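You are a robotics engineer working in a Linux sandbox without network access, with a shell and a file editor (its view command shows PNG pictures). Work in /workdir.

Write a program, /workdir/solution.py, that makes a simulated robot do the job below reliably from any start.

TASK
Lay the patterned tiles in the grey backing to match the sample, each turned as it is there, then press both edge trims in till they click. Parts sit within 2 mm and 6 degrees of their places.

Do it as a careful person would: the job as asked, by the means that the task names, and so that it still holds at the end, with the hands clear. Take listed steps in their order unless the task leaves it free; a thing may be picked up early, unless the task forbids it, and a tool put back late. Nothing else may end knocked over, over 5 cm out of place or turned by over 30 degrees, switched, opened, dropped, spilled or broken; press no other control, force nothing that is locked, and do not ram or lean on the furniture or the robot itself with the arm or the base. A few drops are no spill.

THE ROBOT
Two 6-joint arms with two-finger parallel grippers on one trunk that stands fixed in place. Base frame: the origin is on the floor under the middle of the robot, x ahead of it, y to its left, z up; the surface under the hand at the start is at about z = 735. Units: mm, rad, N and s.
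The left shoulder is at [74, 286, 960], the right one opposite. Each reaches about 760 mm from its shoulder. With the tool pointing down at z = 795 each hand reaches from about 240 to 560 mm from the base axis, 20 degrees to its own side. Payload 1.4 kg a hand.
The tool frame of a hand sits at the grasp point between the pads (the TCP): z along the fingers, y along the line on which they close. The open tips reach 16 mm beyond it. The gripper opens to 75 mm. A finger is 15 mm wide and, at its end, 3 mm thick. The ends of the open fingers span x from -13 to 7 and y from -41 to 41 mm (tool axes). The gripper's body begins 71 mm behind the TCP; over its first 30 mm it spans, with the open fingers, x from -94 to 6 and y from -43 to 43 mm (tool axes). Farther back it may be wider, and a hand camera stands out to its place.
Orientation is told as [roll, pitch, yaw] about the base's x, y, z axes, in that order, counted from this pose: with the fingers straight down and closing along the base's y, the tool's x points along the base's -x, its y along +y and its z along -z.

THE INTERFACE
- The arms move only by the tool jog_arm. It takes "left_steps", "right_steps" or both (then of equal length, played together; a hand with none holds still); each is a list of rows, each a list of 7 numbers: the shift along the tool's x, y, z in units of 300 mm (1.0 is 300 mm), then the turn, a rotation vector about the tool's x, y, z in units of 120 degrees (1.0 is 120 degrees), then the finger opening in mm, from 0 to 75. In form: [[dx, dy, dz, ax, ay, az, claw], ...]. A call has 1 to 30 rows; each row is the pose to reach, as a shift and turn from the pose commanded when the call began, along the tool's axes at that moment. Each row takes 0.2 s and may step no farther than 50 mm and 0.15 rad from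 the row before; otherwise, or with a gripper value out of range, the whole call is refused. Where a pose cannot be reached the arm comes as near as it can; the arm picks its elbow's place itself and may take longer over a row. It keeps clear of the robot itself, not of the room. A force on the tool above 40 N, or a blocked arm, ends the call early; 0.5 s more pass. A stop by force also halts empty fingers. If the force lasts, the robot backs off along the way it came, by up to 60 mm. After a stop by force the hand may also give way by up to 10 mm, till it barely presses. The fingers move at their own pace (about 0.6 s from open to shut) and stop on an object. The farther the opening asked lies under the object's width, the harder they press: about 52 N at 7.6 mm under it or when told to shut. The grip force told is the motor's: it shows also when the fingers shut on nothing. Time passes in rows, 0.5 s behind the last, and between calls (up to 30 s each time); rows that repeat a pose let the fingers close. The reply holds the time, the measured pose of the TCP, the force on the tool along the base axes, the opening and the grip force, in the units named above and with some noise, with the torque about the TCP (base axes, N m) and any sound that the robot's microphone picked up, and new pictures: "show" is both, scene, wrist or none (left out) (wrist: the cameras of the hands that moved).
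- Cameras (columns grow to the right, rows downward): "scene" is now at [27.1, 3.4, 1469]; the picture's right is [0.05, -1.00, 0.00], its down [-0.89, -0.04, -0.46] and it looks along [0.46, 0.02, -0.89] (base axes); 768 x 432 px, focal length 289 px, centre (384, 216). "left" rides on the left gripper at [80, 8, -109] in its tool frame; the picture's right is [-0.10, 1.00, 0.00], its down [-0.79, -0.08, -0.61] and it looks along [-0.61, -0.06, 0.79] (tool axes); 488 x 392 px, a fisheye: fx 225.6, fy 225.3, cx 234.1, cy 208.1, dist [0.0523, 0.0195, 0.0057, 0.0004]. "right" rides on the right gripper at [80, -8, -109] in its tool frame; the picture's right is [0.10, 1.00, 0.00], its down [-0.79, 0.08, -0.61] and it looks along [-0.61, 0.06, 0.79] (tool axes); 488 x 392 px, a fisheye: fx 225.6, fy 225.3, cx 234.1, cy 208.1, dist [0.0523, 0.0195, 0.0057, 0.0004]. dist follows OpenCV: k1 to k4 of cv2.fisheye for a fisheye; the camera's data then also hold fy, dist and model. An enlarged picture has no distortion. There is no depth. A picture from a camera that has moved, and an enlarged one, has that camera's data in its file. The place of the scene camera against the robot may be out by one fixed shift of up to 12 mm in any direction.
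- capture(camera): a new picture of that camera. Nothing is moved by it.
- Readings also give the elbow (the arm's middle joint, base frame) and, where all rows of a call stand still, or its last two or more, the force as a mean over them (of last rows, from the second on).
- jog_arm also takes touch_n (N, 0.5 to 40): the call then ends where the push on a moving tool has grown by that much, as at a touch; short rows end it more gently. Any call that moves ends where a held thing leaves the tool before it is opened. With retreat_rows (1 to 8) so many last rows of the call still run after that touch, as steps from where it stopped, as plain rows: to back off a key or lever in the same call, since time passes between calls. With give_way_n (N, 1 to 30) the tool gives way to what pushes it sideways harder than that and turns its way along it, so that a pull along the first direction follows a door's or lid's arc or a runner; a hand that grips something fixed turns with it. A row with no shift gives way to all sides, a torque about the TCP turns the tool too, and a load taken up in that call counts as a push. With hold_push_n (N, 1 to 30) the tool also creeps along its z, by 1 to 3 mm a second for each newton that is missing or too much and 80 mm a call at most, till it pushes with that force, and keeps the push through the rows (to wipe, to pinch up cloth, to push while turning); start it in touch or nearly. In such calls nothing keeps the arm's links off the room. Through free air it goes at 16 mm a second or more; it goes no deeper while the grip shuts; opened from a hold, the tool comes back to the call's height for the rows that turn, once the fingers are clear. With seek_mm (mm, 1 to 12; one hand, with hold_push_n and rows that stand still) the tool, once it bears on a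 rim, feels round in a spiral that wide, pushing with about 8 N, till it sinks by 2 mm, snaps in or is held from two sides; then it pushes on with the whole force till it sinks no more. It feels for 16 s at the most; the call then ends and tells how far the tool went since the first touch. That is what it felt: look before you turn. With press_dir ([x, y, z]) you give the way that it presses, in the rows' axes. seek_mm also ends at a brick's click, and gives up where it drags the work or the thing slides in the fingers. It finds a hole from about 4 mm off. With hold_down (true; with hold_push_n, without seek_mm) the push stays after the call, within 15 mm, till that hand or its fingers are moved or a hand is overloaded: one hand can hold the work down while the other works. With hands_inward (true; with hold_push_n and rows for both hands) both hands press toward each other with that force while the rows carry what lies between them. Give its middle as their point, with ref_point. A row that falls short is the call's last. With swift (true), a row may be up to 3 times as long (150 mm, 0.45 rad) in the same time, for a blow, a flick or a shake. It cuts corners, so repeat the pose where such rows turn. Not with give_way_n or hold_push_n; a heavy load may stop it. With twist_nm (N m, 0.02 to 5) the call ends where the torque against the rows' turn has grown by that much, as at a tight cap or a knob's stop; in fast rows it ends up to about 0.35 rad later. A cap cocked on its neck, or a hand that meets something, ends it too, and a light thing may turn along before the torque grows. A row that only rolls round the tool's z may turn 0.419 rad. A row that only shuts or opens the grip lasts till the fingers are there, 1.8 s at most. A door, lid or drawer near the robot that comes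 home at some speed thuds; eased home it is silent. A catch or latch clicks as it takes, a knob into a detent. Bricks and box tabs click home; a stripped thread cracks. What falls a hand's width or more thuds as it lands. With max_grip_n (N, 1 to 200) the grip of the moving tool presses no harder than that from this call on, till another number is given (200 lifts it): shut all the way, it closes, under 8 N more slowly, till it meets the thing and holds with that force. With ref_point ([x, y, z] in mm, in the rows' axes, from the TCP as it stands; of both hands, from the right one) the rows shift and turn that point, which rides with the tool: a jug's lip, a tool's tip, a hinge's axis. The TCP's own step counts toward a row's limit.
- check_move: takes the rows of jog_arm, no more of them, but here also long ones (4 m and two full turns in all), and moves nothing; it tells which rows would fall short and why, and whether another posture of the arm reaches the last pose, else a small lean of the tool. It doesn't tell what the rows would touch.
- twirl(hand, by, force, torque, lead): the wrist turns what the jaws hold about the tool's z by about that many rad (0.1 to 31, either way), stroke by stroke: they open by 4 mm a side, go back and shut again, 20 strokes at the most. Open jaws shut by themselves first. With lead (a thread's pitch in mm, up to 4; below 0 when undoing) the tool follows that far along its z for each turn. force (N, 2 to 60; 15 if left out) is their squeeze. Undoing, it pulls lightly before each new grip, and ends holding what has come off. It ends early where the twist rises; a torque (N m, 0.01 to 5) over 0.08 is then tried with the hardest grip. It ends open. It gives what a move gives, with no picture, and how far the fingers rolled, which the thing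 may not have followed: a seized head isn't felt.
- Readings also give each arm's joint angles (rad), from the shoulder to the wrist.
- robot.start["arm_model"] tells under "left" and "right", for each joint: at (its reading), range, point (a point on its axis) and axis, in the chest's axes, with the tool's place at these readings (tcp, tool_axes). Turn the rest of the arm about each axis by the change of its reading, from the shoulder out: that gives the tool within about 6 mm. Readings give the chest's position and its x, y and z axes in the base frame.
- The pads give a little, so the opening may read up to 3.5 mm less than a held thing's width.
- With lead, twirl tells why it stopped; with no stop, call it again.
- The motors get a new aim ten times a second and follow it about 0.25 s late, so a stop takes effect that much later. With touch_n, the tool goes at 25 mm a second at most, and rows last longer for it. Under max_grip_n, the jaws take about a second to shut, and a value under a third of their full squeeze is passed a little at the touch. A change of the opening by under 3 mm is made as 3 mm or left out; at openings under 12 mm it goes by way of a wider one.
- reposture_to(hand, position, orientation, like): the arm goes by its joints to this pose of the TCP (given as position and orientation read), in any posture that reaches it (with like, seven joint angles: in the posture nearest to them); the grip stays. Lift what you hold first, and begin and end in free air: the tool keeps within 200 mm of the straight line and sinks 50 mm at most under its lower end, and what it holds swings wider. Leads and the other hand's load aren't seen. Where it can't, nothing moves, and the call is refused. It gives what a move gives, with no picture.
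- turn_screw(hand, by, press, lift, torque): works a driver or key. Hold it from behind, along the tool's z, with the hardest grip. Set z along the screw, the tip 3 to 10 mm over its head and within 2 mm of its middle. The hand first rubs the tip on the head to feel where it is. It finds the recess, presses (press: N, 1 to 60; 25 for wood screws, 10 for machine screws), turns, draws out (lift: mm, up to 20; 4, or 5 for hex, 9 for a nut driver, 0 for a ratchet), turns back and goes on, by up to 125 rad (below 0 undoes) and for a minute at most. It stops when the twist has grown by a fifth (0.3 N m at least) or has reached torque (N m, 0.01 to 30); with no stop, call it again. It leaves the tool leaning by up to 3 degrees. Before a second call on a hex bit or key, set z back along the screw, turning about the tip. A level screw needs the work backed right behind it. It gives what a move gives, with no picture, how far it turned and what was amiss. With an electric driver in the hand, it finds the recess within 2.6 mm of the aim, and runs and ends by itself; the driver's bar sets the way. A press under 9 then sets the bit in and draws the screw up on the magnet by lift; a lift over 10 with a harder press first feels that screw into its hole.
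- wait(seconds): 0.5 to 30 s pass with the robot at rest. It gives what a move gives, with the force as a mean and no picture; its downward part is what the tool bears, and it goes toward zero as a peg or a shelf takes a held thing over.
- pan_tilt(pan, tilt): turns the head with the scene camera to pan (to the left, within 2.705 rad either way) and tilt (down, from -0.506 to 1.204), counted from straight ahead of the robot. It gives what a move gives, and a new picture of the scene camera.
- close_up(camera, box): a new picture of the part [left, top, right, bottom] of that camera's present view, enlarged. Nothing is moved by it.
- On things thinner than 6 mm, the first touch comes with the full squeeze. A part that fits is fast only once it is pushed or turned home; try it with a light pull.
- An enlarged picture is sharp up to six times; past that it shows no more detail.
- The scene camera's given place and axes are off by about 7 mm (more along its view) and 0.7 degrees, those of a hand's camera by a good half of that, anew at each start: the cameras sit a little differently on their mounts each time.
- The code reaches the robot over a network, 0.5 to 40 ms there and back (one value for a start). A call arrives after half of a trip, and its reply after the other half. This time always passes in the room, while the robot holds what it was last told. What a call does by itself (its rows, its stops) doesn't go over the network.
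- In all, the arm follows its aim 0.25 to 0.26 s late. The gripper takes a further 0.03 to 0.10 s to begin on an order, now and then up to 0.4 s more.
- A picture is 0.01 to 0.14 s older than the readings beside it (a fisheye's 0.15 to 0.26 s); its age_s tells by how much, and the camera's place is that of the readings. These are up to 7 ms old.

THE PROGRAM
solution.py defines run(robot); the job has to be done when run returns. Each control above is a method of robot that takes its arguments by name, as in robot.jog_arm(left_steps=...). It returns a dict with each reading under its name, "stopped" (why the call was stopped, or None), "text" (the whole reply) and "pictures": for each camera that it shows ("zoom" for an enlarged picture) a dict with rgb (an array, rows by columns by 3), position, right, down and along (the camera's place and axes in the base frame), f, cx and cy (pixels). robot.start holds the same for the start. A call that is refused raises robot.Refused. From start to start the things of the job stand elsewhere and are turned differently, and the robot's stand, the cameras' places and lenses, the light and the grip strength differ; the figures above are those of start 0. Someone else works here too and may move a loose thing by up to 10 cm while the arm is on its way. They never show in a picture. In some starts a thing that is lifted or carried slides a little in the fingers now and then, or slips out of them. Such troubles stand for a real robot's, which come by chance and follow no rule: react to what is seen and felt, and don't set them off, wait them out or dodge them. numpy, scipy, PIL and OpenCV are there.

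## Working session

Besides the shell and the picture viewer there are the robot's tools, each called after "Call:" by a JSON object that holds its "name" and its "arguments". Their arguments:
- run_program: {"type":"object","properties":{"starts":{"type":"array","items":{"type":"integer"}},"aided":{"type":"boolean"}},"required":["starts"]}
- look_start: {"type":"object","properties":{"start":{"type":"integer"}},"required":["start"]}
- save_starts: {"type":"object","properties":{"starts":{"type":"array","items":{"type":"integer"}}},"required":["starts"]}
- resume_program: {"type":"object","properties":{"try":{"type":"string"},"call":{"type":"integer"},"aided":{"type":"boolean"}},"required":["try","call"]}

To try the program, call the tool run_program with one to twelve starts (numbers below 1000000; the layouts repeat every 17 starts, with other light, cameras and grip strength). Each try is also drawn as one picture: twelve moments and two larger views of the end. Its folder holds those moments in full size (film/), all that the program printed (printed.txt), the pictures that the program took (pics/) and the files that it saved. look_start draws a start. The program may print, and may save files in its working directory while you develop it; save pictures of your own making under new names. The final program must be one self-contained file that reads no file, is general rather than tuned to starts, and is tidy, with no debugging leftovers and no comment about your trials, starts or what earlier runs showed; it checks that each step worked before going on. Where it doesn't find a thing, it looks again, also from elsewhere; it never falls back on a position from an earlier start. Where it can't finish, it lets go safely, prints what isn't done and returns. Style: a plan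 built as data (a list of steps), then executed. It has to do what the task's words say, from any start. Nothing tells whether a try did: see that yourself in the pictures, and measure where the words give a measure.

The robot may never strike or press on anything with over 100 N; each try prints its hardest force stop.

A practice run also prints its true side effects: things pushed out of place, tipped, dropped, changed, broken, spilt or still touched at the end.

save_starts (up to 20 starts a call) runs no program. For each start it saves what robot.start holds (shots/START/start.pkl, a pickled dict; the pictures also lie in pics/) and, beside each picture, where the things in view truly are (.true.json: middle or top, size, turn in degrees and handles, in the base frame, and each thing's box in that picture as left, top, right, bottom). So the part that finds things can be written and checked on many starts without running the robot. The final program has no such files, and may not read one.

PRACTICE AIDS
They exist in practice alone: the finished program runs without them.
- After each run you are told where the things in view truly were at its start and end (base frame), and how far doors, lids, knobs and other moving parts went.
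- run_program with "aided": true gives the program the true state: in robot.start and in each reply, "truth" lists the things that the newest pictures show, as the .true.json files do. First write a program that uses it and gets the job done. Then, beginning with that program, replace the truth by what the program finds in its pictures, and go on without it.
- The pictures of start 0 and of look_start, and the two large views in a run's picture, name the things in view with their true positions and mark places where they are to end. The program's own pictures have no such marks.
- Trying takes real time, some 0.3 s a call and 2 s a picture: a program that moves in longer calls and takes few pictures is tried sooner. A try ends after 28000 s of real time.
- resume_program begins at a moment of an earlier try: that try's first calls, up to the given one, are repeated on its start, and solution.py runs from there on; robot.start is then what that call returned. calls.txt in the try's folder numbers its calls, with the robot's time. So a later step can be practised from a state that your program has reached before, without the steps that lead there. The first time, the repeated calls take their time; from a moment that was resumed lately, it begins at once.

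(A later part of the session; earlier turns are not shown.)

```bash
cd /workdir && ls -la src dev && wc -l src/* && cat src/a_geometry.py src/b_shapes.py
```

```text
dev:
total 148
drwxr-xr-x 2 agent agent 4096 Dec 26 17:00 .
drwxr-xr-x 9 agent agent 4096 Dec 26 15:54 ..
-rw-r--r-- 1 agent agent  555 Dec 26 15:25 an1.py
-rw-r--r-- 1 agent agent 1236 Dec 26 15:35 arm0.py
-rw-r--r-- 1 agent agent 1286 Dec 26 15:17 base.py
-rwxr-xr-x 1 agent agent  113 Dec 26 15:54 build.sh
-rw-r--r-- 1 agent agent 2322 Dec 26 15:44 c1.py
-rw-r--r-- 1 agent agent 1363 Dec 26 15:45 c2.py
-rw-r--r-- 1 agent agent 1160 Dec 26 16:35 common.py
-rw-r--r-- 1 agent agent  854 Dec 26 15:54 e1.py
-rw-r--r-- 1 agent agent  964 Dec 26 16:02 e2.py
-rw-r--r-- 1 agent agent 3715 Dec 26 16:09 e3.py
-rw-r--r-- 1 agent agent 4472 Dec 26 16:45 e4.py
-rw-r--r-- 1 agent agent 7441 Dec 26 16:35 e_arm_old.py
-rw-r--r-- 1 agent agent  564 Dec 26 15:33 f1.py
-rw-r--r-- 1 agent agent  271 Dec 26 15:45 f2.py
-rw-r--r-- 1 agent agent  907 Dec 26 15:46 f3.py
-rw-r--r-- 1 agent agent 2679 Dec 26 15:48 f4.py
-rw-r--r-- 1 agent agent 1031 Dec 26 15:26 g1.py
-rw-r--r-- 1 agent agent 4422 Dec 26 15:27 g2.py
-rw-r--r-- 1 agent agent  979 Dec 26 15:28 g3.py
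-rw-r--r-- 1 agent agent  881 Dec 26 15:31 g4.py
-rw-r--r-- 1 agent agent 1243 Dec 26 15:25 kin.py
-rw-r--r-- 1 agent agent 1973 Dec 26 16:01 lib.py
-rw-r--r-- 1 agent agent  693 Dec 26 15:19 mont.py
-rw-r--r-- 1 agent agent 1912 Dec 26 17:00 p1.py
-rw-r--r-- 1 agent agent  937 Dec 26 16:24 r1.py
-rw-r--r-- 1 agent agent 1429 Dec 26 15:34 t1.py
-rw-r--r-- 1 agent agent  393 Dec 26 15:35 t2.py
-rw-r--r-- 1 agent agent 1427 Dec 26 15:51 t3.py
-rw-r--r-- 1 agent agent 1973 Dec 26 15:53 t4.py
-rw-r--r-- 1 agent agent  641 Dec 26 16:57 t5.py
-rw-r--r-- 1 agent agent 2412 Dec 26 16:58 t6.py
-rw-r--r-- 1 agent agent 1195 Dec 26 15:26 vis0.py

src:
total 68
drwxr-xr-x 2 agent agent  4096 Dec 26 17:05 .
drwxr-xr-x 9 agent agent  4096 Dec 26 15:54 ..
-rw-r--r-- 1 agent agent  2661 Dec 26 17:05 a_geometry.py
-rw-r--r-- 1 agent agent  7134 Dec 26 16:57 b_shapes.py
-rw-r--r-- 1 agent agent  9784 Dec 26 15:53 c_vision.py
-rw-r--r-- 1 agent agent  3498 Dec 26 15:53 d_chain.py
-rw-r--r-- 1 agent agent 10516 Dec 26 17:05 e_arm.py
-rw-r--r-- 1 agent agent  6673 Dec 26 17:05 f_find.py
-rw-r--r-- 1 agent agent  8333 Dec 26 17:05 g_scene.py
  100 src/a_geometry.py
  151 src/b_shapes.py
  166 src/c_vision.py
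   67 src/d_chain.py
  204 src/e_arm.py
  132 src/f_find.py
  181 src/g_scene.py
 1001 total
"""Lay patterned tiles in a backing as the sample shows, then press in two edge trims.

Every position that matters is measured with the hand cameras, by fitting the
edges of known shapes.  The kit frame sits in the middle of the backing's floor:
x points at the sample, y runs along the rows and z is up.  Units: mm, rad, N.
"""
import itertools
from collections import Counter, namedtuple
from dataclasses import dataclass

import cv2
import numpy as np
from scipy.optimize import linear_sum_assignment
from scipy.sparse.csgraph import dijkstra
from scipy.spatial.transform import Rotation

# ---------------------------------------------------------------- geometry

X, Y, Z = np.eye(3)
DOWN = np.diag([-1.0, 1.0, -1.0])
DEG = np.pi / 180
QUARTER = np.pi / 2


def turn(vector):
    return cv2.Rodrigues(np.array(vector, float))[0]


def rotvec(rotation):
    return Rotation.from_matrix(rotation).as_rotvec()


def pose(position=(0, 0, 0), rotation=None):
    result = np.eye(4)
    result[:3, 3] = position
    if rotation is not None:
        result[:3, :3] = rotation
    return result


def flat(x, y, z, yaw=0.0):
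    return pose((x, y, z), turn(Z * yaw))


def twist(step):
    """The pose of a 6-vector: shift first, rotation vector second."""
    return pose(step[:3], turn(step[3:]))


def untwist(frame):
    return np.r_[frame[:3, 3], rotvec(frame[:3, :3])]


def inv(frame):
    return pose(-frame[:3, :3].T @ frame[:3, 3], frame[:3, :3].T)


def carry(frame, points):
    return np.asarray(points, float) @ frame[:3, :3].T + frame[:3, 3]


def raised(frame, height):
    return pose(Z * height) @ frame


def spun(frame, quarters):
    return frame @ flat(0, 0, 0, quarters * QUARTER)


def heading(frame):
    return np.arctan2(frame[1, 0], frame[0, 0])


def tilt(frame):
    return np.arccos(np.clip(frame[2, 2], -1, 1))


def wrap(angle, period=2 * np.pi):
    return (angle + period / 2) % period - period / 2


def between(a, b, share):
    """The pose part way along the straight, evenly turning path from a to b."""
    spin = rotvec(a[:3, :3].T @ b[:3, :3])
    return pose(a[:3, 3] + share * (b[:3, 3] - a[:3, 3]), a[:3, :3] @ turn(share * spin))


def box(x, y, z):
    """Points on the edges of a box that is given by three (low, high) ranges."""
    return np.array(list(itertools.product(np.linspace(*x, 3), np.linspace(*y, 3), z)))


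def lattice(*spans):
    """The points of a grid about the origin that is given by (half width, step) for each axis."""
    return np.array(list(itertools.product(*(np.arange(-half, half + 1e-6, step) for half, step in spans))))


def norm(vectors):
    return np.linalg.norm(vectors, axis=-1)


# ---------------------------------------------------------------- shapes

PITCH, RIB_HALF, RIB_WALL, RIB_TOP = 54.0, 1.5, 2.2, 4.2
BACKING_HALF = (81.8, 155.0)
SLOT_X, SLOT_HALF = 64.05, (3.6, 135.6)
BOARD_Z = -18.0
TILE_HALF, TILE_THICK = 25.0, 8.0
TRIM_HALF, TRIM_HEAD, TRIM_HEIGHT = (5.5, 135.0), 14.0, 21.0
CELLS = [((row - 0.5) * PITCH, (column - 2) * PITCH) for row in range(2) for column in range(5)]

# Colour mixes, each of which is higher inside its thing than around it.
MIXES = {"pale": (0.0, 0.3, 0.7), "blue": (-0.7, 0.0, 0.7),
         "green": (-0.9, 1.0, -0.1), "yellow": (0.45, 0.45, -0.9), "dark": (-0.3, -0.4, -0.3),
         "ochre": (0.3, 0.7, -0.45), "bright": (0.3, 0.4, 0.3), "metal": (-0.5, 0.2, 0.7)}
MIX_NAMES = list(MIXES)
MIX_WEIGHTS = np.array(list(MIXES.values()), np.float32)
KINDS = ("blue", "green", "yellow")

# Points on an outline, the way into the thing there, the way along it, and the mix.
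Edges = namedtuple("Edges", "points inward along mix")


def joined(parts):
    return Edges(*(np.concatenate(field) for field in zip(*parts)))


def chosen(edges, keep):
    return Edges(*(field[keep] for field in edges))


def placed(frame, edges):
    rotation = frame[:3, :3].T
    return Edges(carry(frame, edges.points), edges.inward @ rotation, edges.along @ rotation, edges.mix)


def stroke(a, b, mix, spacing, z=0.0):
    """The level edge from a to b that has the thing on its left."""
    a, b = np.r_[a, z], np.r_[b, z]
    count = max(1, round(norm(b - a) / spacing))
    along = np.tile((b - a) / norm(b - a), (count, 1))
    points = a + np.outer((np.arange(count) + 0.5) / count, b - a)
    return Edges(points, np.cross(Z, along), along, np.full(count, MIX_NAMES.index(mix)))


def outline(corners, mix, spacing, z=0.0):
    """The edges of a polygon: anticlockwise for a thing, clockwise for a hole."""
    ends = zip(corners, np.roll(corners, -1, axis=0))
    return joined([stroke(a, b, mix, spacing, z) for a, b in ends])


def rectangle(half_x, half_y, x=0.0):
    return np.array([(x - half_x, -half_y), (x + half_x, -half_y), (x + half_x, half_y), (x - half_x, half_y)])


def pattern(kind):
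    """The coloured polygon on a tile's top."""
    h = TILE_HALF
    if kind == "yellow":
        return np.array([(-h, -h), (h, -h), (-h, h)])
    if kind == "green":
        return np.array([(-h, -h), (h, -h), (0, 20.0)])
    angles = np.linspace(0, QUARTER, 25)
    ring = np.c_[np.cos(angles), np.sin(angles)]
    return np.r_[44.0 * ring, 19.0 * ring[::-2]] - h


def tile_edges(kind, spacing):
    """A tile's top, whose middle is the origin of the tile's frame."""
    patch = pattern(kind)
    rim = outline(rectangle(TILE_HALF, TILE_HALF), "pale", spacing)
    inside = (rim.points + 0.3 * rim.inward)[:, :2]
    depth = np.array([cv2.pointPolygonTest(patch.astype(np.float32), tuple(p), True) for p in inside])
    colour = outline(patch, kind, spacing)
    thinning = max(1, round(spacing / 2.9)) if kind == "blue" else 1
    on_rim = np.abs(colour.points).max(axis=1) > TILE_HALF - 0.01
    if kind == "yellow":
        colour.mix[on_rim] = MIX_NAMES.index("ochre")
    colour = chosen(colour, on_rim | (np.arange(len(on_rim)) % thinning == 0))
    return joined([chosen(rim, depth < -1.5), colour])


def trim_edges(spacing):
    """A trim's top, whose middle is the origin of the trim's frame; y runs along it."""
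    half_x, half_y = TRIM_HALF[0] - 0.5, TRIM_HALF[1] - 0.5
    side = stroke((half_x, -half_y), (half_x, half_y), "metal", spacing, -0.5)
    end = stroke((3.5, half_y), (-3.5, half_y), "metal", spacing / 5, -0.5)
    half = joined([side, end])
    return joined([half, placed(flat(0, 0, 0, np.pi), half)])


def sample_edges(spacing):
    """The tops of the sample's ten tiles, set off by the dark joints."""
    rim = outline(rectangle(TILE_HALF, TILE_HALF), "bright", spacing)
    return joined([placed(flat(x, y, 0), rim) for x, y in CELLS])


def backing_edges(eye, spacing):
    """The backing's rim, slots and ribs, as they are outlined from the point `eye`."""
    parts = [outline(rectangle(*BACKING_HALF), "pale", spacing)]
    parts += [outline(rectangle(*SLOT_HALF, x)[::-1], "pale", spacing) for x in (-SLOT_X, SLOT_X)]
    section = np.array([(-RIB_HALF, 0), (-RIB_HALF, RIB_WALL), (0, RIB_TOP), (RIB_HALF, RIB_WALL), (RIB_HALF, 0)])
    for axis, across, lengthwise in ((0, 2, 5), (1, 5, 2)):
        normal, along = np.eye(3)[axis], np.eye(3)[1 - axis]
        offsets = np.linspace(-21, 21, round(42 / spacing) + 1)
        stations = np.add.outer((np.arange(lengthwise) - (lengthwise - 1) / 2) * PITCH, offsets).ravel()
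        ones = np.ones((len(stations), 1))
        for place in (np.arange(across + 1) - across / 2) * PITCH:
            slope = (place + section[:, 0] - eye[axis]) / (eye[2] - section[:, 1])
            for (offset, z), side in ((section[slope.argmin()], -1), (section[slope.argmax()], 1)):
                points = np.outer(stations, along) + normal * (place + offset) + Z * z
                parts.append(Edges(points, ones * normal * side, ones * along, np.zeros(len(stations), int)))
    return joined(parts)


def rough_backing_edges():
    """A few edges of the backing that are enough to search for it."""
    spans = [((x + 2.5, 135), (x + 2.5, -135)) for x in (-PITCH, 0, PITCH)]
    spans += [((-PITCH, y + 2.5), (PITCH, y + 2.5)) for y in (np.arange(6) - 2.5) * PITCH]
    half = joined([stroke(a, b, "pale", 18) for a, b in spans])
    return joined([half, placed(flat(0, 0, 0, np.pi), half), outline(rectangle(*BACKING_HALF), "pale", 12)])


# Straight pieces of one finger's outline, from its pad's plane: ends, the way in, and points on it.
FINGER_OUTLINE = [((7.1, 3.08, 14), (7.05, 6.76, -6), -Y, 10), ((7.4, 8.45, -14), (7.4, 12.7, -24), -Y, 5),
                  ((5, 0.05, 15.77), (-1.5, 0.05, 15.71), Y, 6), ((-5, 0.04, 14.48), (-15, 0.04, 3.27), Y, 6),
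                  ((7, 1.7, 16), (7, 2.1, 16), -Z, 3)]
FINGER_HULLS = [[(7, 0, 16), (7, 2.7, 16), (-4, 0, 16), (-4, 2.7, 16), (7, 0, -11), (7, 7.7, -11), (-28, 0, -11)],
                [(7, 0, -11), (7, 7.7, -11), (-28, 0, -11), (7, 0, -66), (7, 30, -52), (7, 30, -66), (-76, 0, -66)]]
PALM = box((-94, 10), (-50, 50), (-170, -64))
TIP = 16.0


def finger_edges(gap):
    """The outline of both fingers in the tool's frame, as the hand's camera sees it."""
    parts = []
    for (a, b, inward, count), side in itertools.product(FINGER_OUTLINE, ((1, 1, 1), (1, -1, 1))):
        points = (np.linspace(a, b, count) + Y * gap / 2) * side
        along = (points[-1] - points[0]) / norm(points[-1] - points[0])
        parts.append(Edges(points, np.tile(inward * side, (count, 1)), np.tile(along, (count, 1)),
                           np.full(count, MIX_NAMES.index("dark"))))
    return joined(parts)


def hand_bodies(gap):
    return [PALM] + [(np.array(hull) + Y * gap / 2) * (1, side, 1) for hull in FINGER_HULLS for side in (1, -1)]


TILE_BODY = box((-TILE_HALF, TILE_HALF), (-TILE_HALF, TILE_HALF), (-TILE_THICK, 0))
TRIM_PIECES = [box((-TRIM_HALF[0], TRIM_HALF[0]), (y, y + 45), (-TRIM_HEIGHT, 0)) for y in range(-135, 135, 45)]
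```

```bash
cd /workdir && cat src/c_vision.py src/d_chain.py
```

```text
# ---------------------------------------------------------------- pictures

# A fitted pose, the share of its edges in view that were found, their number, and
# the information matrix of the pose in the thing's own axes.
Fit = namedtuple("Fit", "frame support count information")


def belief(shift, spin):
    """The information matrix of a pose that is known to within so many mm and rad."""
    return np.diag(np.r_[np.broadcast_to(shift, 3), np.broadcast_to(spin, 3)] ** -2.0)


class Picture:
    """One picture with its lens, its gradients and a mask of what is not hidden."""

    def __init__(self, data):
        self.rgb = np.asarray(data["rgb"], np.float32)
        self.focal = np.array([data["f"], data.get("fy", data["f"])], float)
        self.centre = np.array([data["cx"], data["cy"]], float)
        self.bend = data["dist"] if data.get("model") == "fisheye" else None
        axes = Rotation.from_matrix(np.array([data["right"], data["down"], data["along"]]).T)
        self.told = pose(data["position"], axes.as_matrix())
        smooth = cv2.GaussianBlur(self.rgb, (0, 0), 0.7)
        self.slopes = [cv2.Sobel(smooth, cv2.CV_32F, dx, 1 - dx) / 8 for dx in (1, 0)]
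        rows, columns = np.indices(self.rgb.shape[:2])
        self.free = np.zeros(self.rgb.shape[:2], np.uint8)
        self.free[3:-3, 3:-3] = 1
        if self.bend is not None:
            self.free[np.hypot(columns - self.centre[0], rows - self.centre[1]) > 1.19 * self.focal[0]] = 0

    def project(self, points):
        """Pixels of points that are given in the camera's frame."""
        across = points[..., :2]
        if self.bend is None:
            return np.clip(across / np.maximum(points[..., 2:], 1e-3), -9, 9) * self.focal + self.centre
        radius = norm(across) + 1e-9
        angle = np.minimum(np.arctan2(radius, points[..., 2]), 1.7)
        spread = angle * (1 + np.polyval(np.r_[self.bend[::-1], 0], angle ** 2))
        return across * (spread / radius)[..., None] * self.focal + self.centre

    @staticmethod
    def read(image, pixels, mode=cv2.INTER_LINEAR):
        pixels = pixels.astype(np.float32).reshape(len(pixels), -1, 2)
        return cv2.remap(image, pixels[..., 0], pixels[..., 1], mode)

    def masked(self, frame, bodies, margin=3, free=None):
        """The mask without the convex bodies that stand at this pose."""
        free = (self.free if free is None else free).copy()
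        for body in bodies:
            hull = cv2.convexHull(np.round(self.project(carry(frame, body))).astype(np.int32))
            cv2.fillConvexPoly(free, hull, 0)
            cv2.polylines(free, [hull], True, 0, 2 * margin + 1)
        return free

    def in_view(self, frame, points, free=None):
        pixels = self.project(carry(frame, points))
        return self.read(self.free if free is None else free, pixels, cv2.INTER_NEAREST)[:, 0] > 0

    def normals(self, frame, edges):
        """Each model point's pixel, the ways along and into the outline there, and pixels per mm."""
        pixels = self.project(carry(frame, edges.points))
        along = self.project(carry(frame, edges.points + 0.1 * edges.along)) - pixels
        along /= norm(along)[:, None] + 1e-9
        normal = along[:, ::-1] * (-1, 1)
        scale = 10 * np.sum((self.project(carry(frame, edges.points + 0.1 * edges.inward)) - pixels) * normal, 1)
        return pixels, along, normal * np.sign(scale)[:, None], np.abs(scale)

    def best_shift(self, frame, edges, shifts, free=None):
        """The pose, among those shifted along its own axes, at which the outline agrees best."""
        normal = self.normals(frame, edges)[2]
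        pixels = self.project(carry(frame, edges.points + shifts[:, None]))
        slope = [np.einsum("snc,nc->sn", self.read(cv2.GaussianBlur(image, (0, 0), 1.5), pixels), MIX_WEIGHTS[edges.mix])
                 for image in self.slopes]
        seen = self.read(self.free if free is None else free, pixels, cv2.INTER_NEAREST)
        agreement = seen * (slope[0] * normal[:, 0] + slope[1] * normal[:, 1]) / np.sqrt(slope[0] ** 2 + slope[1] ** 2 + 4)
        return frame @ pose(shifts[agreement.sum(axis=1).argmax()])

    def find_edges(self, frame, edges, reach):
        """The edge next to each model point: its pixel, its normal, and whether there is one."""
        pixels, along, normal, scale = self.normals(frame, edges)
        span = np.clip(reach * scale, 2.0, 30.0)
        steps = np.linspace(-1, 1, 41 if span.max() > 10 else 21)
        track = pixels[:, None] + (span[:, None] * steps)[..., None] * normal[:, None]
        slope = sum(self.read(self.slopes[k], track + side * along[:, None], cv2.INTER_CUBIC) * normal[:, None, k:k + 1]
                    for k in (0, 1) for side in (-0.8, 0.8)) / 2
        rise = np.einsum("nsc,nc->ns", slope, MIX_WEIGHTS[edges.mix])
        peaks = (rise[:, 1:-1] >= rise[:, :-2]) & (rise[:, 1:-1] > rise[:, 2:]) & (rise[:, 1:-1] > 1.5)
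        best = 1 + np.argmax(peaks * np.sqrt(np.abs(rise[:, 1:-1])) * np.exp(-steps[1:-1] ** 2), axis=1)
        before, top, after = (rise[np.arange(len(best)), best + k] for k in (-1, 0, 1))
        shift = np.clip((before - after) / (2 * (before - 2 * top + after) - 1e-6), -1, 1)
        offset = span * (steps[best] + shift * (steps[1] - steps[0]))
        return pixels + offset[:, None] * normal, normal, peaks.any(axis=1), span

    def fit(self, frame, edges, reaches, prior, free=None, start=None):
        """Refine a thing's pose in the camera's frame; `prior` is the information on that guess."""
        guess, frame = frame, frame if start is None else start
        support, count, information = 0.0, 0, np.zeros((6, 6))
        for reach in reaches:
            seen = chosen(edges, self.in_view(frame, edges.points, free))
            if len(seen.mix) < 8:
                return Fit(guess, 0.0, 0, np.zeros((6, 6)))
            target, normal, found, span = self.find_edges(frame, seen, reach)
            pixels = self.project(carry(frame, seen.points))
            push = np.stack([np.sum((self.project(carry(frame, seen.points + 0.01 * axis)) - pixels) * normal, 1)
                             for axis in (X, Y, Z)], 1) * 100
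            jacobian = np.c_[push, np.cross(seen.points, push)]
            miss, step, away = np.sum((target - pixels) * normal, 1), np.zeros(6), untwist(inv(guess) @ frame)
            for share in (0.6, 0.4, 0.25, 0.2, 0.2):
                width = share * span
                weight = found / (1 + ((miss - jacobian @ step) / width) ** 2) ** 2 / (2 * width) ** 2
                information = jacobian.T @ (jacobian * weight[:, None])
                step = np.linalg.solve(information + prior, jacobian.T @ (weight * miss) - prior @ away)
            frame = frame @ twist(step)
            good = found & (np.abs(miss - jacobian @ step) < np.maximum(0.9, 0.35 * span))
            support, count = good.mean(), int(good.sum())
        return Fit(frame, support, count, information)


class TopView:
    """A picture laid flat on the xy plane of a frame, for finding outlines anywhere in it."""

    def __init__(self, picture, frame, x_range, y_range, grain, free=None):
        self.grain, self.corner = grain, np.array([x_range[0], y_range[0]], float)
        xs, ys = np.meshgrid(np.arange(*x_range, grain), np.arange(*y_range, grain), indexing="ij")
        pixels = picture.project(carry(frame, np.stack([xs, ys, 0 * xs], -1)))
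        self.free = picture.read(picture.free if free is None else free, pixels, cv2.INTER_NEAREST).astype(np.float32)
        self.rgb = picture.read(cv2.GaussianBlur(picture.rgb, (0, 0), 0.6), pixels)
        self.fields = {}

    def field(self, mix):
        """The direction of the mix's slope, of length near one on any clear edge."""
        if mix not in self.fields:
            level = cv2.GaussianBlur(self.rgb @ MIX_WEIGHTS[mix], (0, 0), 0.7)
            slope = np.stack([cv2.Sobel(level, cv2.CV_32F, 1 - k, k) / 8 for k in (1, 0)])
            self.fields[mix] = slope * self.free / np.sqrt(np.sum(slope ** 2, 0) + 4.0 ** 2)
        return self.fields[mix]

    def score(self, edges, least_seen):
        """For each place, how well the outline agrees with the picture if it stands there."""
        total, seen = np.zeros_like(self.free), np.zeros_like(self.free)
        rows, columns = total.shape
        cells = np.round(edges.points[:, :2] / self.grain).astype(int).tolist()
        for (i, j), (nx, ny, _), mix in zip(cells, edges.inward.tolist(), edges.mix.tolist()):
            if abs(i) < rows and abs(j) < columns:
                here = np.s_[max(0, -i):rows - max(0, i), max(0, -j):columns - max(0, j)]
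                there = np.s_[max(0, i):rows - max(0, -i), max(0, j):columns - max(0, -j)]
                slope_x, slope_y = self.field(mix)
                total[here] += nx * slope_x[there] + ny * slope_y[there]
                seen[here] += self.free[there]
        return total / np.maximum(seen, least_seen * len(cells))

    def search(self, edges, yaws, threshold, spacing, least_seen=0.7, most=12):
        """The best places of an outline, as (score, pose in this view's frame)."""
        best, best_yaw = np.full_like(self.free, -1), np.zeros_like(self.free)
        for yaw in yaws:
            score = self.score(placed(flat(0, 0, 0, yaw), edges), least_seen)
            best_yaw[score > best] = yaw
            best = np.maximum(best, score)
        found = []
        while len(found) < most and best.max() > threshold:
            i, j = np.unravel_index(best.argmax(), best.shape)
            found.append((float(best[i, j]), flat(*(self.corner + self.grain * np.array([i, j])), 0, best_yaw[i, j])))
            cv2.circle(best, (int(j), int(i)), round(spacing / self.grain), -1, -1)
        return found


# ---------------------------------------------------------------- kinematics

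MOVING_JOINTS = [0, 1, 3, 4, 5, 6]
LEAST_BEND = 0.42


def angle_about(axis, a, b):
    return np.arctan2(axis @ np.cross(a, b), a @ b - (a @ axis) * (b @ axis))


class Chain:
    """One arm's joints: a swivel, three parallel hinges, and two wrist axes that meet."""

    def __init__(self, start, side):
        model = start["arm_model"][side]
        chest = pose(start["chest position"], np.array(start["chest axes"]).T)
        self.home = np.array(model["at"])[MOVING_JOINTS]
        self.limits = np.array(model["range"])[MOVING_JOINTS]
        self.points = carry(chest, np.array(model["point"])[MOVING_JOINTS])
        axes = np.array(model["axis"])[MOVING_JOINTS] @ chest[:3, :3].T
        self.axes = axes / norm(axes)[:, None]
        self.tool = chest @ pose(model["tcp"], Rotation.from_matrix(np.array(model["tool_axes"]).T).as_matrix())
        self.wrist = self.points[4] + self.axes[4] * ((self.points[5] - self.points[4]) @ self.axes[4])
        self.wrist_in_tool = carry(inv(self.tool), self.wrist)
        self.upper, self.fore = np.diff(self.points[1:4], axis=0)
        self.bend = angle_about(self.axes[2], self.upper, self.fore)

    def forward(self, angles):
        """The tool's pose, and its Jacobian: shift and turn along the base axes per joint."""
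        frame, points, axes = np.eye(4), [], []
        for point, axis, change in zip(self.points, self.axes, angles - self.home):
            points.append(carry(frame, point))
            axes.append(frame[:3, :3] @ axis)
            rotation = turn(axis * change)
            frame = frame @ pose(point - rotation @ point, rotation)
        frame = frame @ self.tool
        return frame, np.r_[np.cross(axes, frame[:3, 3] - points).T, np.transpose(axes)]

    def inverse(self, frame):
        """The joint angles for a tool pose; the arm comes out straight if the pose is too far."""
        swivel_axis, hinge, _, _, yaw_axis, roll_axis = self.axes
        foot, shoulder, _, knuckle = self.points[:4]
        wrist = carry(frame, self.wrist_in_tool) - foot
        swivel = angle_about(swivel_axis, self.wrist - foot, wrist)
        back = turn(-swivel * swivel_axis)
        spin = back @ frame[:3, :3] @ self.tool[:3, :3].T
        pointing = spin @ roll_axis
        sense = np.sign(hinge @ np.cross(yaw_axis, roll_axis))
        yaw = sense * (np.arcsin(np.clip(hinge @ pointing, -1, 1)) - np.arcsin(hinge @ roll_axis))
        yawed = turn(yaw * yaw_axis)
        pitch = angle_about(hinge, yawed @ roll_axis, pointing)
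        pitched = turn(pitch * hinge)
        roll = angle_about(roll_axis, yaw_axis, (pitched @ yawed).T @ spin @ yaw_axis)
        reach = foot + back @ wrist - pitched @ (self.wrist - knuckle) - shoulder
        a, b = norm(self.upper), norm(self.fore)
        elbow = np.arccos(np.clip((reach @ reach - a * a - b * b) / (2 * a * b), -1, 1)) - self.bend
        lift = angle_about(hinge, self.upper + turn(elbow * hinge) @ self.fore, reach)
        angles = self.home + (swivel, lift, elbow, pitch - lift - elbow, yaw, roll)
        middle = self.limits.mean(axis=1)
        return middle + wrap(angles - middle)

    def room(self, angles):
        """How far (rad) the joints keep from their limits and from a straight elbow."""
        bend = self.bend + angles[2] - self.home[2]
        return min((angles - self.limits[:, 0]).min(), (self.limits[:, 1] - angles).min(), (bend - LEAST_BEND) / 2)
```

```bash
cd /workdir && cat src/e_arm.py src/f_find.py
```

```text
# ---------------------------------------------------------------- arms

OPEN = 75.0
ROW_UNITS = np.repeat([300.0, 120 * DEG], 3)
TIPS_BOX = [130, 110, 340, 280]
JOINT_DOUBT, BASE_DOUBT = 0.05, (15.0, 15.0, 8.0, 0.003, 0.003, 0.05)
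TRAIL = np.array([2.7, 6.0, 1.5, 2.5, 3.5, 4.5]) / 1000
READING_RATIO = 120.0
SIGHTING_DOUBT = np.repeat([1.2, 0.004], 3)


class Trouble(Exception):
    """Something did not go as it should; the step may be tried again."""


class Arm:
    """One arm with its camera.  Its poses are true ones in the kit frame, as far as they are learnt."""

    def __init__(self, robot, side):
        self.robot, self.side, self.chain = robot, side, Chain(robot.start, side)
        self.base, self.first_base, self.drift = np.eye(4), np.eye(4), np.zeros(6)
        self.offsets, self.sightings = np.zeros(6), []
        self.note(robot.start)
        self.aim, self.strain, self.opening, self.clicks = self.angles, np.zeros(6), OPEN, 0
        self.lens = Picture(robot.start["pictures"][side])
        self.mount = inv(self.chain.forward(self.angles)[0]) @ self.lens.told

    def note(self, reply):
        """Take in the readings; the tool's position refines the rounded joint angles."""
        angles = np.array(reply[self.side + "_joint angles"])[MOVING_JOINTS]
        frame, jacobian = self.chain.forward(angles)
        push = jacobian[:3]
        miss = np.array(reply[self.side + "_position"]) - frame[:3, 3]
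        self.angles = angles + push.T @ np.linalg.solve(push @ push.T + READING_RATIO ** 2 * np.eye(3), miss)
        self.gap = reply[self.side + "_finger_gap"]
        self.force = np.array(reply[self.side + "_contact_force"])

    def posed(self, angles):
        return self.base @ self.chain.forward(angles + self.offsets)[0]

    def solve(self, frame):
        """The joint readings at which the tool truly has this pose."""
        return self.chain.inverse(inv(self.base) @ frame) - self.offsets

    def room(self, frame):
        return self.chain.room(self.solve(frame))

    @property
    def tool(self):
        return self.posed(self.angles)

    @property
    def eye(self):
        return self.tool @ self.mount

    def look(self, zoom=None):
        """A new picture from the hand's camera, with the hand masked out."""
        reply = self.robot.close_up(camera=self.side, box=zoom) if zoom else self.robot.capture(camera=self.side)
        picture = Picture(next(iter(reply["pictures"].values())))
        picture.whole, picture.free = picture.free, picture.masked(inv(self.mount), hand_bodies(self.gap))
        return picture

    def look_at(self, point, radius):
        """An enlarged picture of what is within `radius` of a point."""
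        point = carry(inv(self.eye), point)
        size = np.array(self.lens.free.shape[::-1])
        half = np.clip(self.lens.focal[0] * radius / norm(point), 40, 150)
        centre = np.clip(self.lens.project(point), half + 1, size - half - 1)
        return self.look(np.round(np.r_[centre - half, centre + half]).astype(int).tolist())

    def find_fingers(self):
        """Learn where the camera sits on the hand from the outline of the open fingers."""
        picture, edges = self.look(TIPS_BOX), finger_edges(self.gap)
        facing = self.mount[:3, :3].T
        start = picture.best_shift(inv(self.mount), edges, lattice((10, 1), (10, 1), (17.5, 2.5)) @ facing, picture.whole)
        fit = picture.fit(start, edges, (2, 1, 0.6), belief(5, 0.006), picture.whole)
        if fit.support > 0.85:
            self.mount = inv(fit.frame)
        return fit.support > 0.85

    def learn(self, fit, kit):
        """Improve the joints' offsets and the base's pose with one more sighting of the backing at `kit`."""
        seen = inv(self.mount @ fit.frame)
        lever = np.eye(6)
        lever[:3, 3:] = np.cross(np.eye(3), seen[:3, 3])
        lever, seen = np.kron(np.eye(2), kit[:3, :3]) @ lever, kit @ seen
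        if not self.sightings:
            guess = seen @ inv(self.tool) @ self.base
            self.base = flat(0, 0, 0, heading(guess))
            self.base[:3, 3] = seen[:3, 3] - self.tool[:3, 3]
            self.first_base = self.base
        spread = lever @ np.linalg.inv(fit.information + belief(50, 0.2)) @ lever.T + np.diag(SIGHTING_DOUBT ** 2)
        self.sightings.append((self.angles, seen, np.linalg.inv(spread)))
        prior = np.diag(np.r_[np.full(6, JOINT_DOUBT), BASE_DOUBT] ** -2.0)
        for _ in range(3):
            normal, pull = prior.copy(), -prior @ np.r_[self.offsets, self.drift]
            back = np.kron(np.eye(2), self.base[:3, :3].T)
            for angles, seen, weight in self.sightings:
                frame, jacobian = self.chain.forward(angles + self.offsets)
                rigid = np.eye(6)
                rigid[:3, 3:] = np.cross(frame[:3, 3], np.eye(3))
                jacobian = back.T @ np.c_[jacobian, rigid]
                frame = self.base @ frame
                miss = np.r_[seen[:3, 3] - frame[:3, 3], rotvec(seen[:3, :3] @ frame[:3, :3].T)]
                weight = weight / (1 + miss @ weight @ miss / 25) if len(self.sightings) > 2 else weight
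                normal += jacobian.T @ weight @ jacobian
                pull += jacobian.T @ weight @ miss
            step = np.linalg.solve(normal, pull)
            self.offsets, self.drift = self.offsets + step[:6], self.drift + step[6:]
            self.base = self.first_base @ twist(self.drift)

    def send(self, aims, opening=None, **options):
        """Aim the motors at these joint angles in turn."""
        self.opening = self.opening if opening is None else float(opening)
        frames = [self.chain.forward(self.aim)[0]]
        for angles in aims:
            last, frame = frames[-1], self.chain.forward(angles)[0]
            step = untwist(inv(last) @ frame)
            count = int(max(norm(step[:3]) / 45, norm(step[3:]) / 0.14)) + 1
            frames += [between(last, frame, (k + 1) / count) for k in range(count)]
        self.aim = aims[-1]
        for first in range(0, len(frames) - 1, 30):
            steps = [untwist(inv(frames[first]) @ frame) / ROW_UNITS for frame in frames[first + 1:first + 31]]
            rows = [np.round(step, 7).tolist() + [self.opening] for step in steps]
            reply = self.robot.jog_arm(**{self.side + "_steps": rows}, **options)
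            self.note(reply)
            self.clicks += any(line.startswith("heard") and ("snap" in line or "click" in line)
                               for line in reply["text"].splitlines())
            if reply["stopped"] or "out of reach" in reply["text"]:
                self.aim, self.strain = self.angles, np.zeros(6)
                raise Trouble(f"the {self.side} arm stopped: {reply['stopped'] or 'out of reach'}")

    def within_reach(self, frame):
        """The pose, drawn in level toward the shoulder as far as it has to be; None if that does not help."""
        inward = (carry(self.base, self.chain.points[0]) - frame[:3, 3]) * (1, 1, 0)
        for distance in range(0, 200, 4):
            nearer = pose(inward * distance / norm(inward)) @ frame
            if self.room(nearer) > 0.03:
                return nearer
        return None

    def route(self, first, goal, pace):
        """Joint angles from the first ones to the goal's, with the tool on a straight line where it can be."""
        a, b = self.posed(first), self.posed(goal)
        count = max(norm(b[:3, 3] - a[:3, 3]) / pace, np.abs(goal - first).max() / min(0.13, pace / 150))
        count = int(1.3 * count) + 1
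        stations = []
        for share in np.arange(1, count) / count:
            share = share * share * (3 - 2 * share)
            angles = first + share * (goal - first)
            frame = pose(a[:3, 3] + share * (b[:3, 3] - a[:3, 3]), self.posed(angles)[:3, :3])
            frame = frame if self.room(frame) > 0 else self.within_reach(frame)
            stations.append(angles if frame is None else self.solve(frame))
        return stations + [goal]

    def edge(self, *frames, pace=4.0, rest=1, opening=None):
        """Shift the aim by what the tool lacks of these poses, and by as much as friction makes each joint trail."""
        goals = [self.solve(frame) for frame in frames]
        if min(map(self.chain.room, goals)) < -0.03:
            raise Trouble(f"the {self.side} arm does not reach that far")
        lead, last, aims = np.clip(self.aim - self.angles, -TRAIL, TRAIL), self.angles, []
        self.strain += self.aim - self.angles - lead
        self.aim = self.angles + lead
        for goal in goals:
            for angles in self.route(last, goal, pace):
                lead, last = np.clip(lead + 3 * (angles - last), -TRAIL, TRAIL), angles
                aims.append(angles + lead)
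        self.send(aims + aims[-1:] * rest, opening)

    def move(self, *frames, pace=24.0, opening=None):
        """Go through free air, where nothing but friction and weight keeps the tool from its aim."""
        self.edge(*frames, pace=pace, rest=2, opening=opening)
        self.aim, self.strain = self.angles + np.clip(self.aim - self.angles, -TRAIL, TRAIL), np.zeros(6)

    @property
    def lead(self):
        """How far the aim has run ahead of a tool that is held back."""
        return (self.posed(self.aim + self.strain) - self.tool)[:3, 3]

    def settle(self, frame, slack):
        """Work against the joints' friction till the readings put the tool at this pose."""
        for attempt in range(6):
            miss = untwist(inv(self.tool) @ frame)
            if max(np.abs(miss[:3]).max(), 60 * norm(miss[3:])) < slack * (1 + attempt / 5):
                return
            self.edge(between(self.tool, frame, 0.85 if attempt else 1), pace=5)
            if norm(self.lead) > 14:
                raise Trouble(f"something holds the {self.side} hand back")

    def bear(self, frame, pace=6.0, rest=1, **options):
        """Aim at a pose that may lie beyond what the tool touches; the soft joints then press."""
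        self.aim, self.strain = self.aim + self.strain, np.zeros(6)
        aims = self.route(self.aim, self.solve(frame), pace)
        self.send(aims + aims[-1:] * rest, **options)

    def relax(self):
        self.bear(self.tool, pace=10)

    def grip(self, opening, squeeze=200):
        """Work the fingers, with the aim where the tool is, so that the arm does not creep."""
        if norm(self.lead) > 5:
            self.relax()
        self.bear(self.tool, rest=3, opening=opening, max_grip_n=squeeze)


# ---------------------------------------------------------------- finding things

TILE_ROUGH = {kind: tile_edges(kind, 7) for kind in KINDS}
TILE_FINE = {kind: tile_edges(kind, 2.5) for kind in KINDS}
TRIM_ROUGH, TRIM_FINE = trim_edges(10), trim_edges(3)
STANDING_TRIM = belief((8, 8, 0.5), (0.002, 0.002, 0.05))
HELD_TRIM = belief((0.5, 5, 0.3), 0.002)
FACE = lattice((21, 3), (21, 3), (0, 1))
TINTS = np.array([MIXES[kind] for kind in KINDS])


def coloured(kind, quarter):
    """Which points of a tile's face are coloured (1), white (-1) or on the border (0)."""
    patch = (pattern(kind) @ turn(Z * quarter * QUARTER)[:2, :2].T).astype(np.float32)
    depth = np.array([cv2.pointPolygonTest(patch, tuple(point[:2]), True) for point in FACE])
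    return np.sign(depth) * (np.abs(depth) > 2)


FACES = {(kind, quarter): coloured(kind, quarter) for kind in KINDS for quarter in range(4)}


def read_face(picture, frame, free=None):
    """The kind and the quarter turn of the pattern at this pose, and how well they fit, from 0 to 1."""
    seen = picture.in_view(frame, FACE, free)
    rgb = picture.read(picture.rgb, picture.project(carry(frame, FACE)))[:, 0]
    tint = rgb / (rgb.mean(axis=1, keepdims=True) + 1)
    best = (None, 0, 0.0)
    for (kind, quarter), face in FACES.items():
        colour, white = tint[seen & (face > 0)], tint[seen & (face < 0)]
        if min(len(colour), len(white)) > 12:
            contrast = colour.mean(axis=0) - white.mean(axis=0)
            score = contrast @ contrast / (contrast @ contrast + 2 * (colour.var(axis=0) + white.var(axis=0)).sum() + 1e-3)
            if KINDS[np.argmax(TINTS @ contrast)] == kind and score > best[2]:
                best = (kind, quarter, score)
    return best


def fit_backing(picture, frame, cover, free=None):
    """The backing's fit; `cover` lists the bodies that lie in it."""
    fit = Fit(frame, 0.0, 0, None)
    for reaches in ((9, 6, 4), (3, 2, 1.2)):
        edges = backing_edges(inv(fit.frame)[:3, 3], 4)
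        fit = picture.fit(frame, edges, reaches, belief(20, 0.07), picture.masked(fit.frame, cover, 2, free), fit.frame)
    return fit


def search_backing(picture, eye, x_range, y_range, yaws, cover):
    """The backing in the camera's frame, wherever it lies near the xy plane of the frame that `eye` is in."""
    best, edges = None, rough_backing_edges()
    for lean in ((0, 0, 0), (4, 0, 0), (-4, 0, 0), (0, 4, 0), (0, -4, 0)):
        plane = inv(pose(eye[:3, 3], turn(np.array(lean) * DEG) @ eye[:3, :3]))
        view = TopView(picture, plane, x_range, y_range, 2.5)
        for _, place in view.search(edges, yaws, 0.05, 30, least_seen=0.5, most=3):
            fit = fit_backing(picture, plane @ place, cover)
            if best is None or fit.count * fit.support > best.count * best.support:
                best = fit
        if best and best.support > 0.85:
            break
    return best if best and best.support > 0.7 and best.count > (200 if cover else 300) else None


def search_sample(picture, easel):
    """The top of the sample's tiles in the camera's frame, wherever it is near the xy plane of `easel`."""
    rough, fine = sample_edges(12), sample_edges(5)
    for depth in (0, -20, 20, -40, 40, -65, 65, -90, 90):
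        plane = easel @ pose(Z * depth)
        view = TopView(picture, plane, (-170, 170), (-280, 280), 2.0)
        for _, place in view.search(rough, np.arange(-12, 13, 3) * DEG, 0.05, 30, least_seen=0.9, most=3):
            fit = picture.fit(plane @ place, fine, (6, 4, 3, 3, 2, 2), belief(30, 0.2))
            if fit.count > 0.9 * len(fine.mix):
                return fit.frame
    return None


def fit_tile(picture, kind, frame, reaches, free=None):
    return picture.fit(frame, TILE_FINE[kind], reaches, belief(12, 0.1), free)


def shows(picture, kind, frame):
    """Whether the tile at this pose has this pattern, turned this way."""
    seen_kind, quarter, score = read_face(picture, frame)
    return (seen_kind, quarter) == (kind, 0) and score > 0.7


def search_tiles(picture, plane, x_range, y_range, free=None):
    """The tiles that lie near the xy plane of `plane`, as (kind, pose in the camera's frame)."""
    view, found = TopView(picture, plane, x_range, y_range, 2.0, free), []
    for kind in KINDS:
        for _, place in view.search(TILE_ROUGH[kind], np.arange(0, 360, 6) * DEG, 0.25, 20, least_seen=0.6, most=20):
            fit = fit_tile(picture, kind, plane @ place, (5, 3, 2, 1), free)
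            if fit.support > 0.75 and fit.count > 0.45 * len(TILE_FINE[kind].mix) and shows(picture, kind, fit.frame):
                found.append((fit.support, kind, fit.frame))
    kept = []
    for _, kind, frame in sorted(found, key=lambda item: -item[0]):
        if all(norm(np.cross(frame[:3, 3], other[:3, 3])) > 25 * norm(frame[:3, 3]) for _, other in kept):
            kept.append((kind, frame))
    return kept


def fit_trim(picture, frame, spread, prior, free=None):
    """A trim's fit, looked for within `spread` across and along it."""
    shifts = lattice((spread[0], 1), (spread[1], 1), (0, 1))
    return picture.fit(picture.best_shift(frame, TRIM_FINE, shifts, free), TRIM_FINE, (3, 2, 1.2), prior, free)


def stands_out(picture, frame, free=None):
    """Whether a trim at this pose looks more like metal than what is beside it, along most of its length."""
    middle = lattice((0, 1), (130, 5), (0, 1))
    rows = [middle + offset for offset in ((0, 0, 0), (-22, 0, -TRIM_HEIGHT), (22, 0, -TRIM_HEIGHT))]
    shades = [picture.read(picture.rgb, picture.project(carry(frame, row)))[:, 0] for row in rows]
    own, *beside = [(shade @ MIXES["blue"]) / (shade.mean(axis=1) + 1) for shade in shades]
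    seen = picture.in_view(frame, middle, free)
    return np.sum(seen & (own > np.maximum(*beside) + 0.05)) > 0.7 * seen.sum()


def same_line(a, b):
    """Whether two poses are those of one trim."""
    offsets = carry(inv(a) @ b, [Y * -60, Y * 60])
    return np.abs(offsets[:, 0]).max() < 18 and abs(offsets[:, 1].mean()) < 250


def search_trims(picture, plane, x_range, y_range, free=None):
    """The trims that stand with their tops near the xy plane of `plane`, as poses in the camera's frame."""
    view, found = TopView(picture, plane, x_range, y_range, 2.0, free), []
    for _, place in view.search(TRIM_ROUGH, np.arange(0, 180, 1.5) * DEG, 0.75, 20, least_seen=0.6, most=30):
        if not any(same_line(other, plane @ place) for other in found):
            fit = fit_trim(picture, plane @ place, (2, 24), STANDING_TRIM, free)
            if fit.support > 0.55 and stands_out(picture, fit.frame, free):
                found.append(fit.frame)
    return found
```

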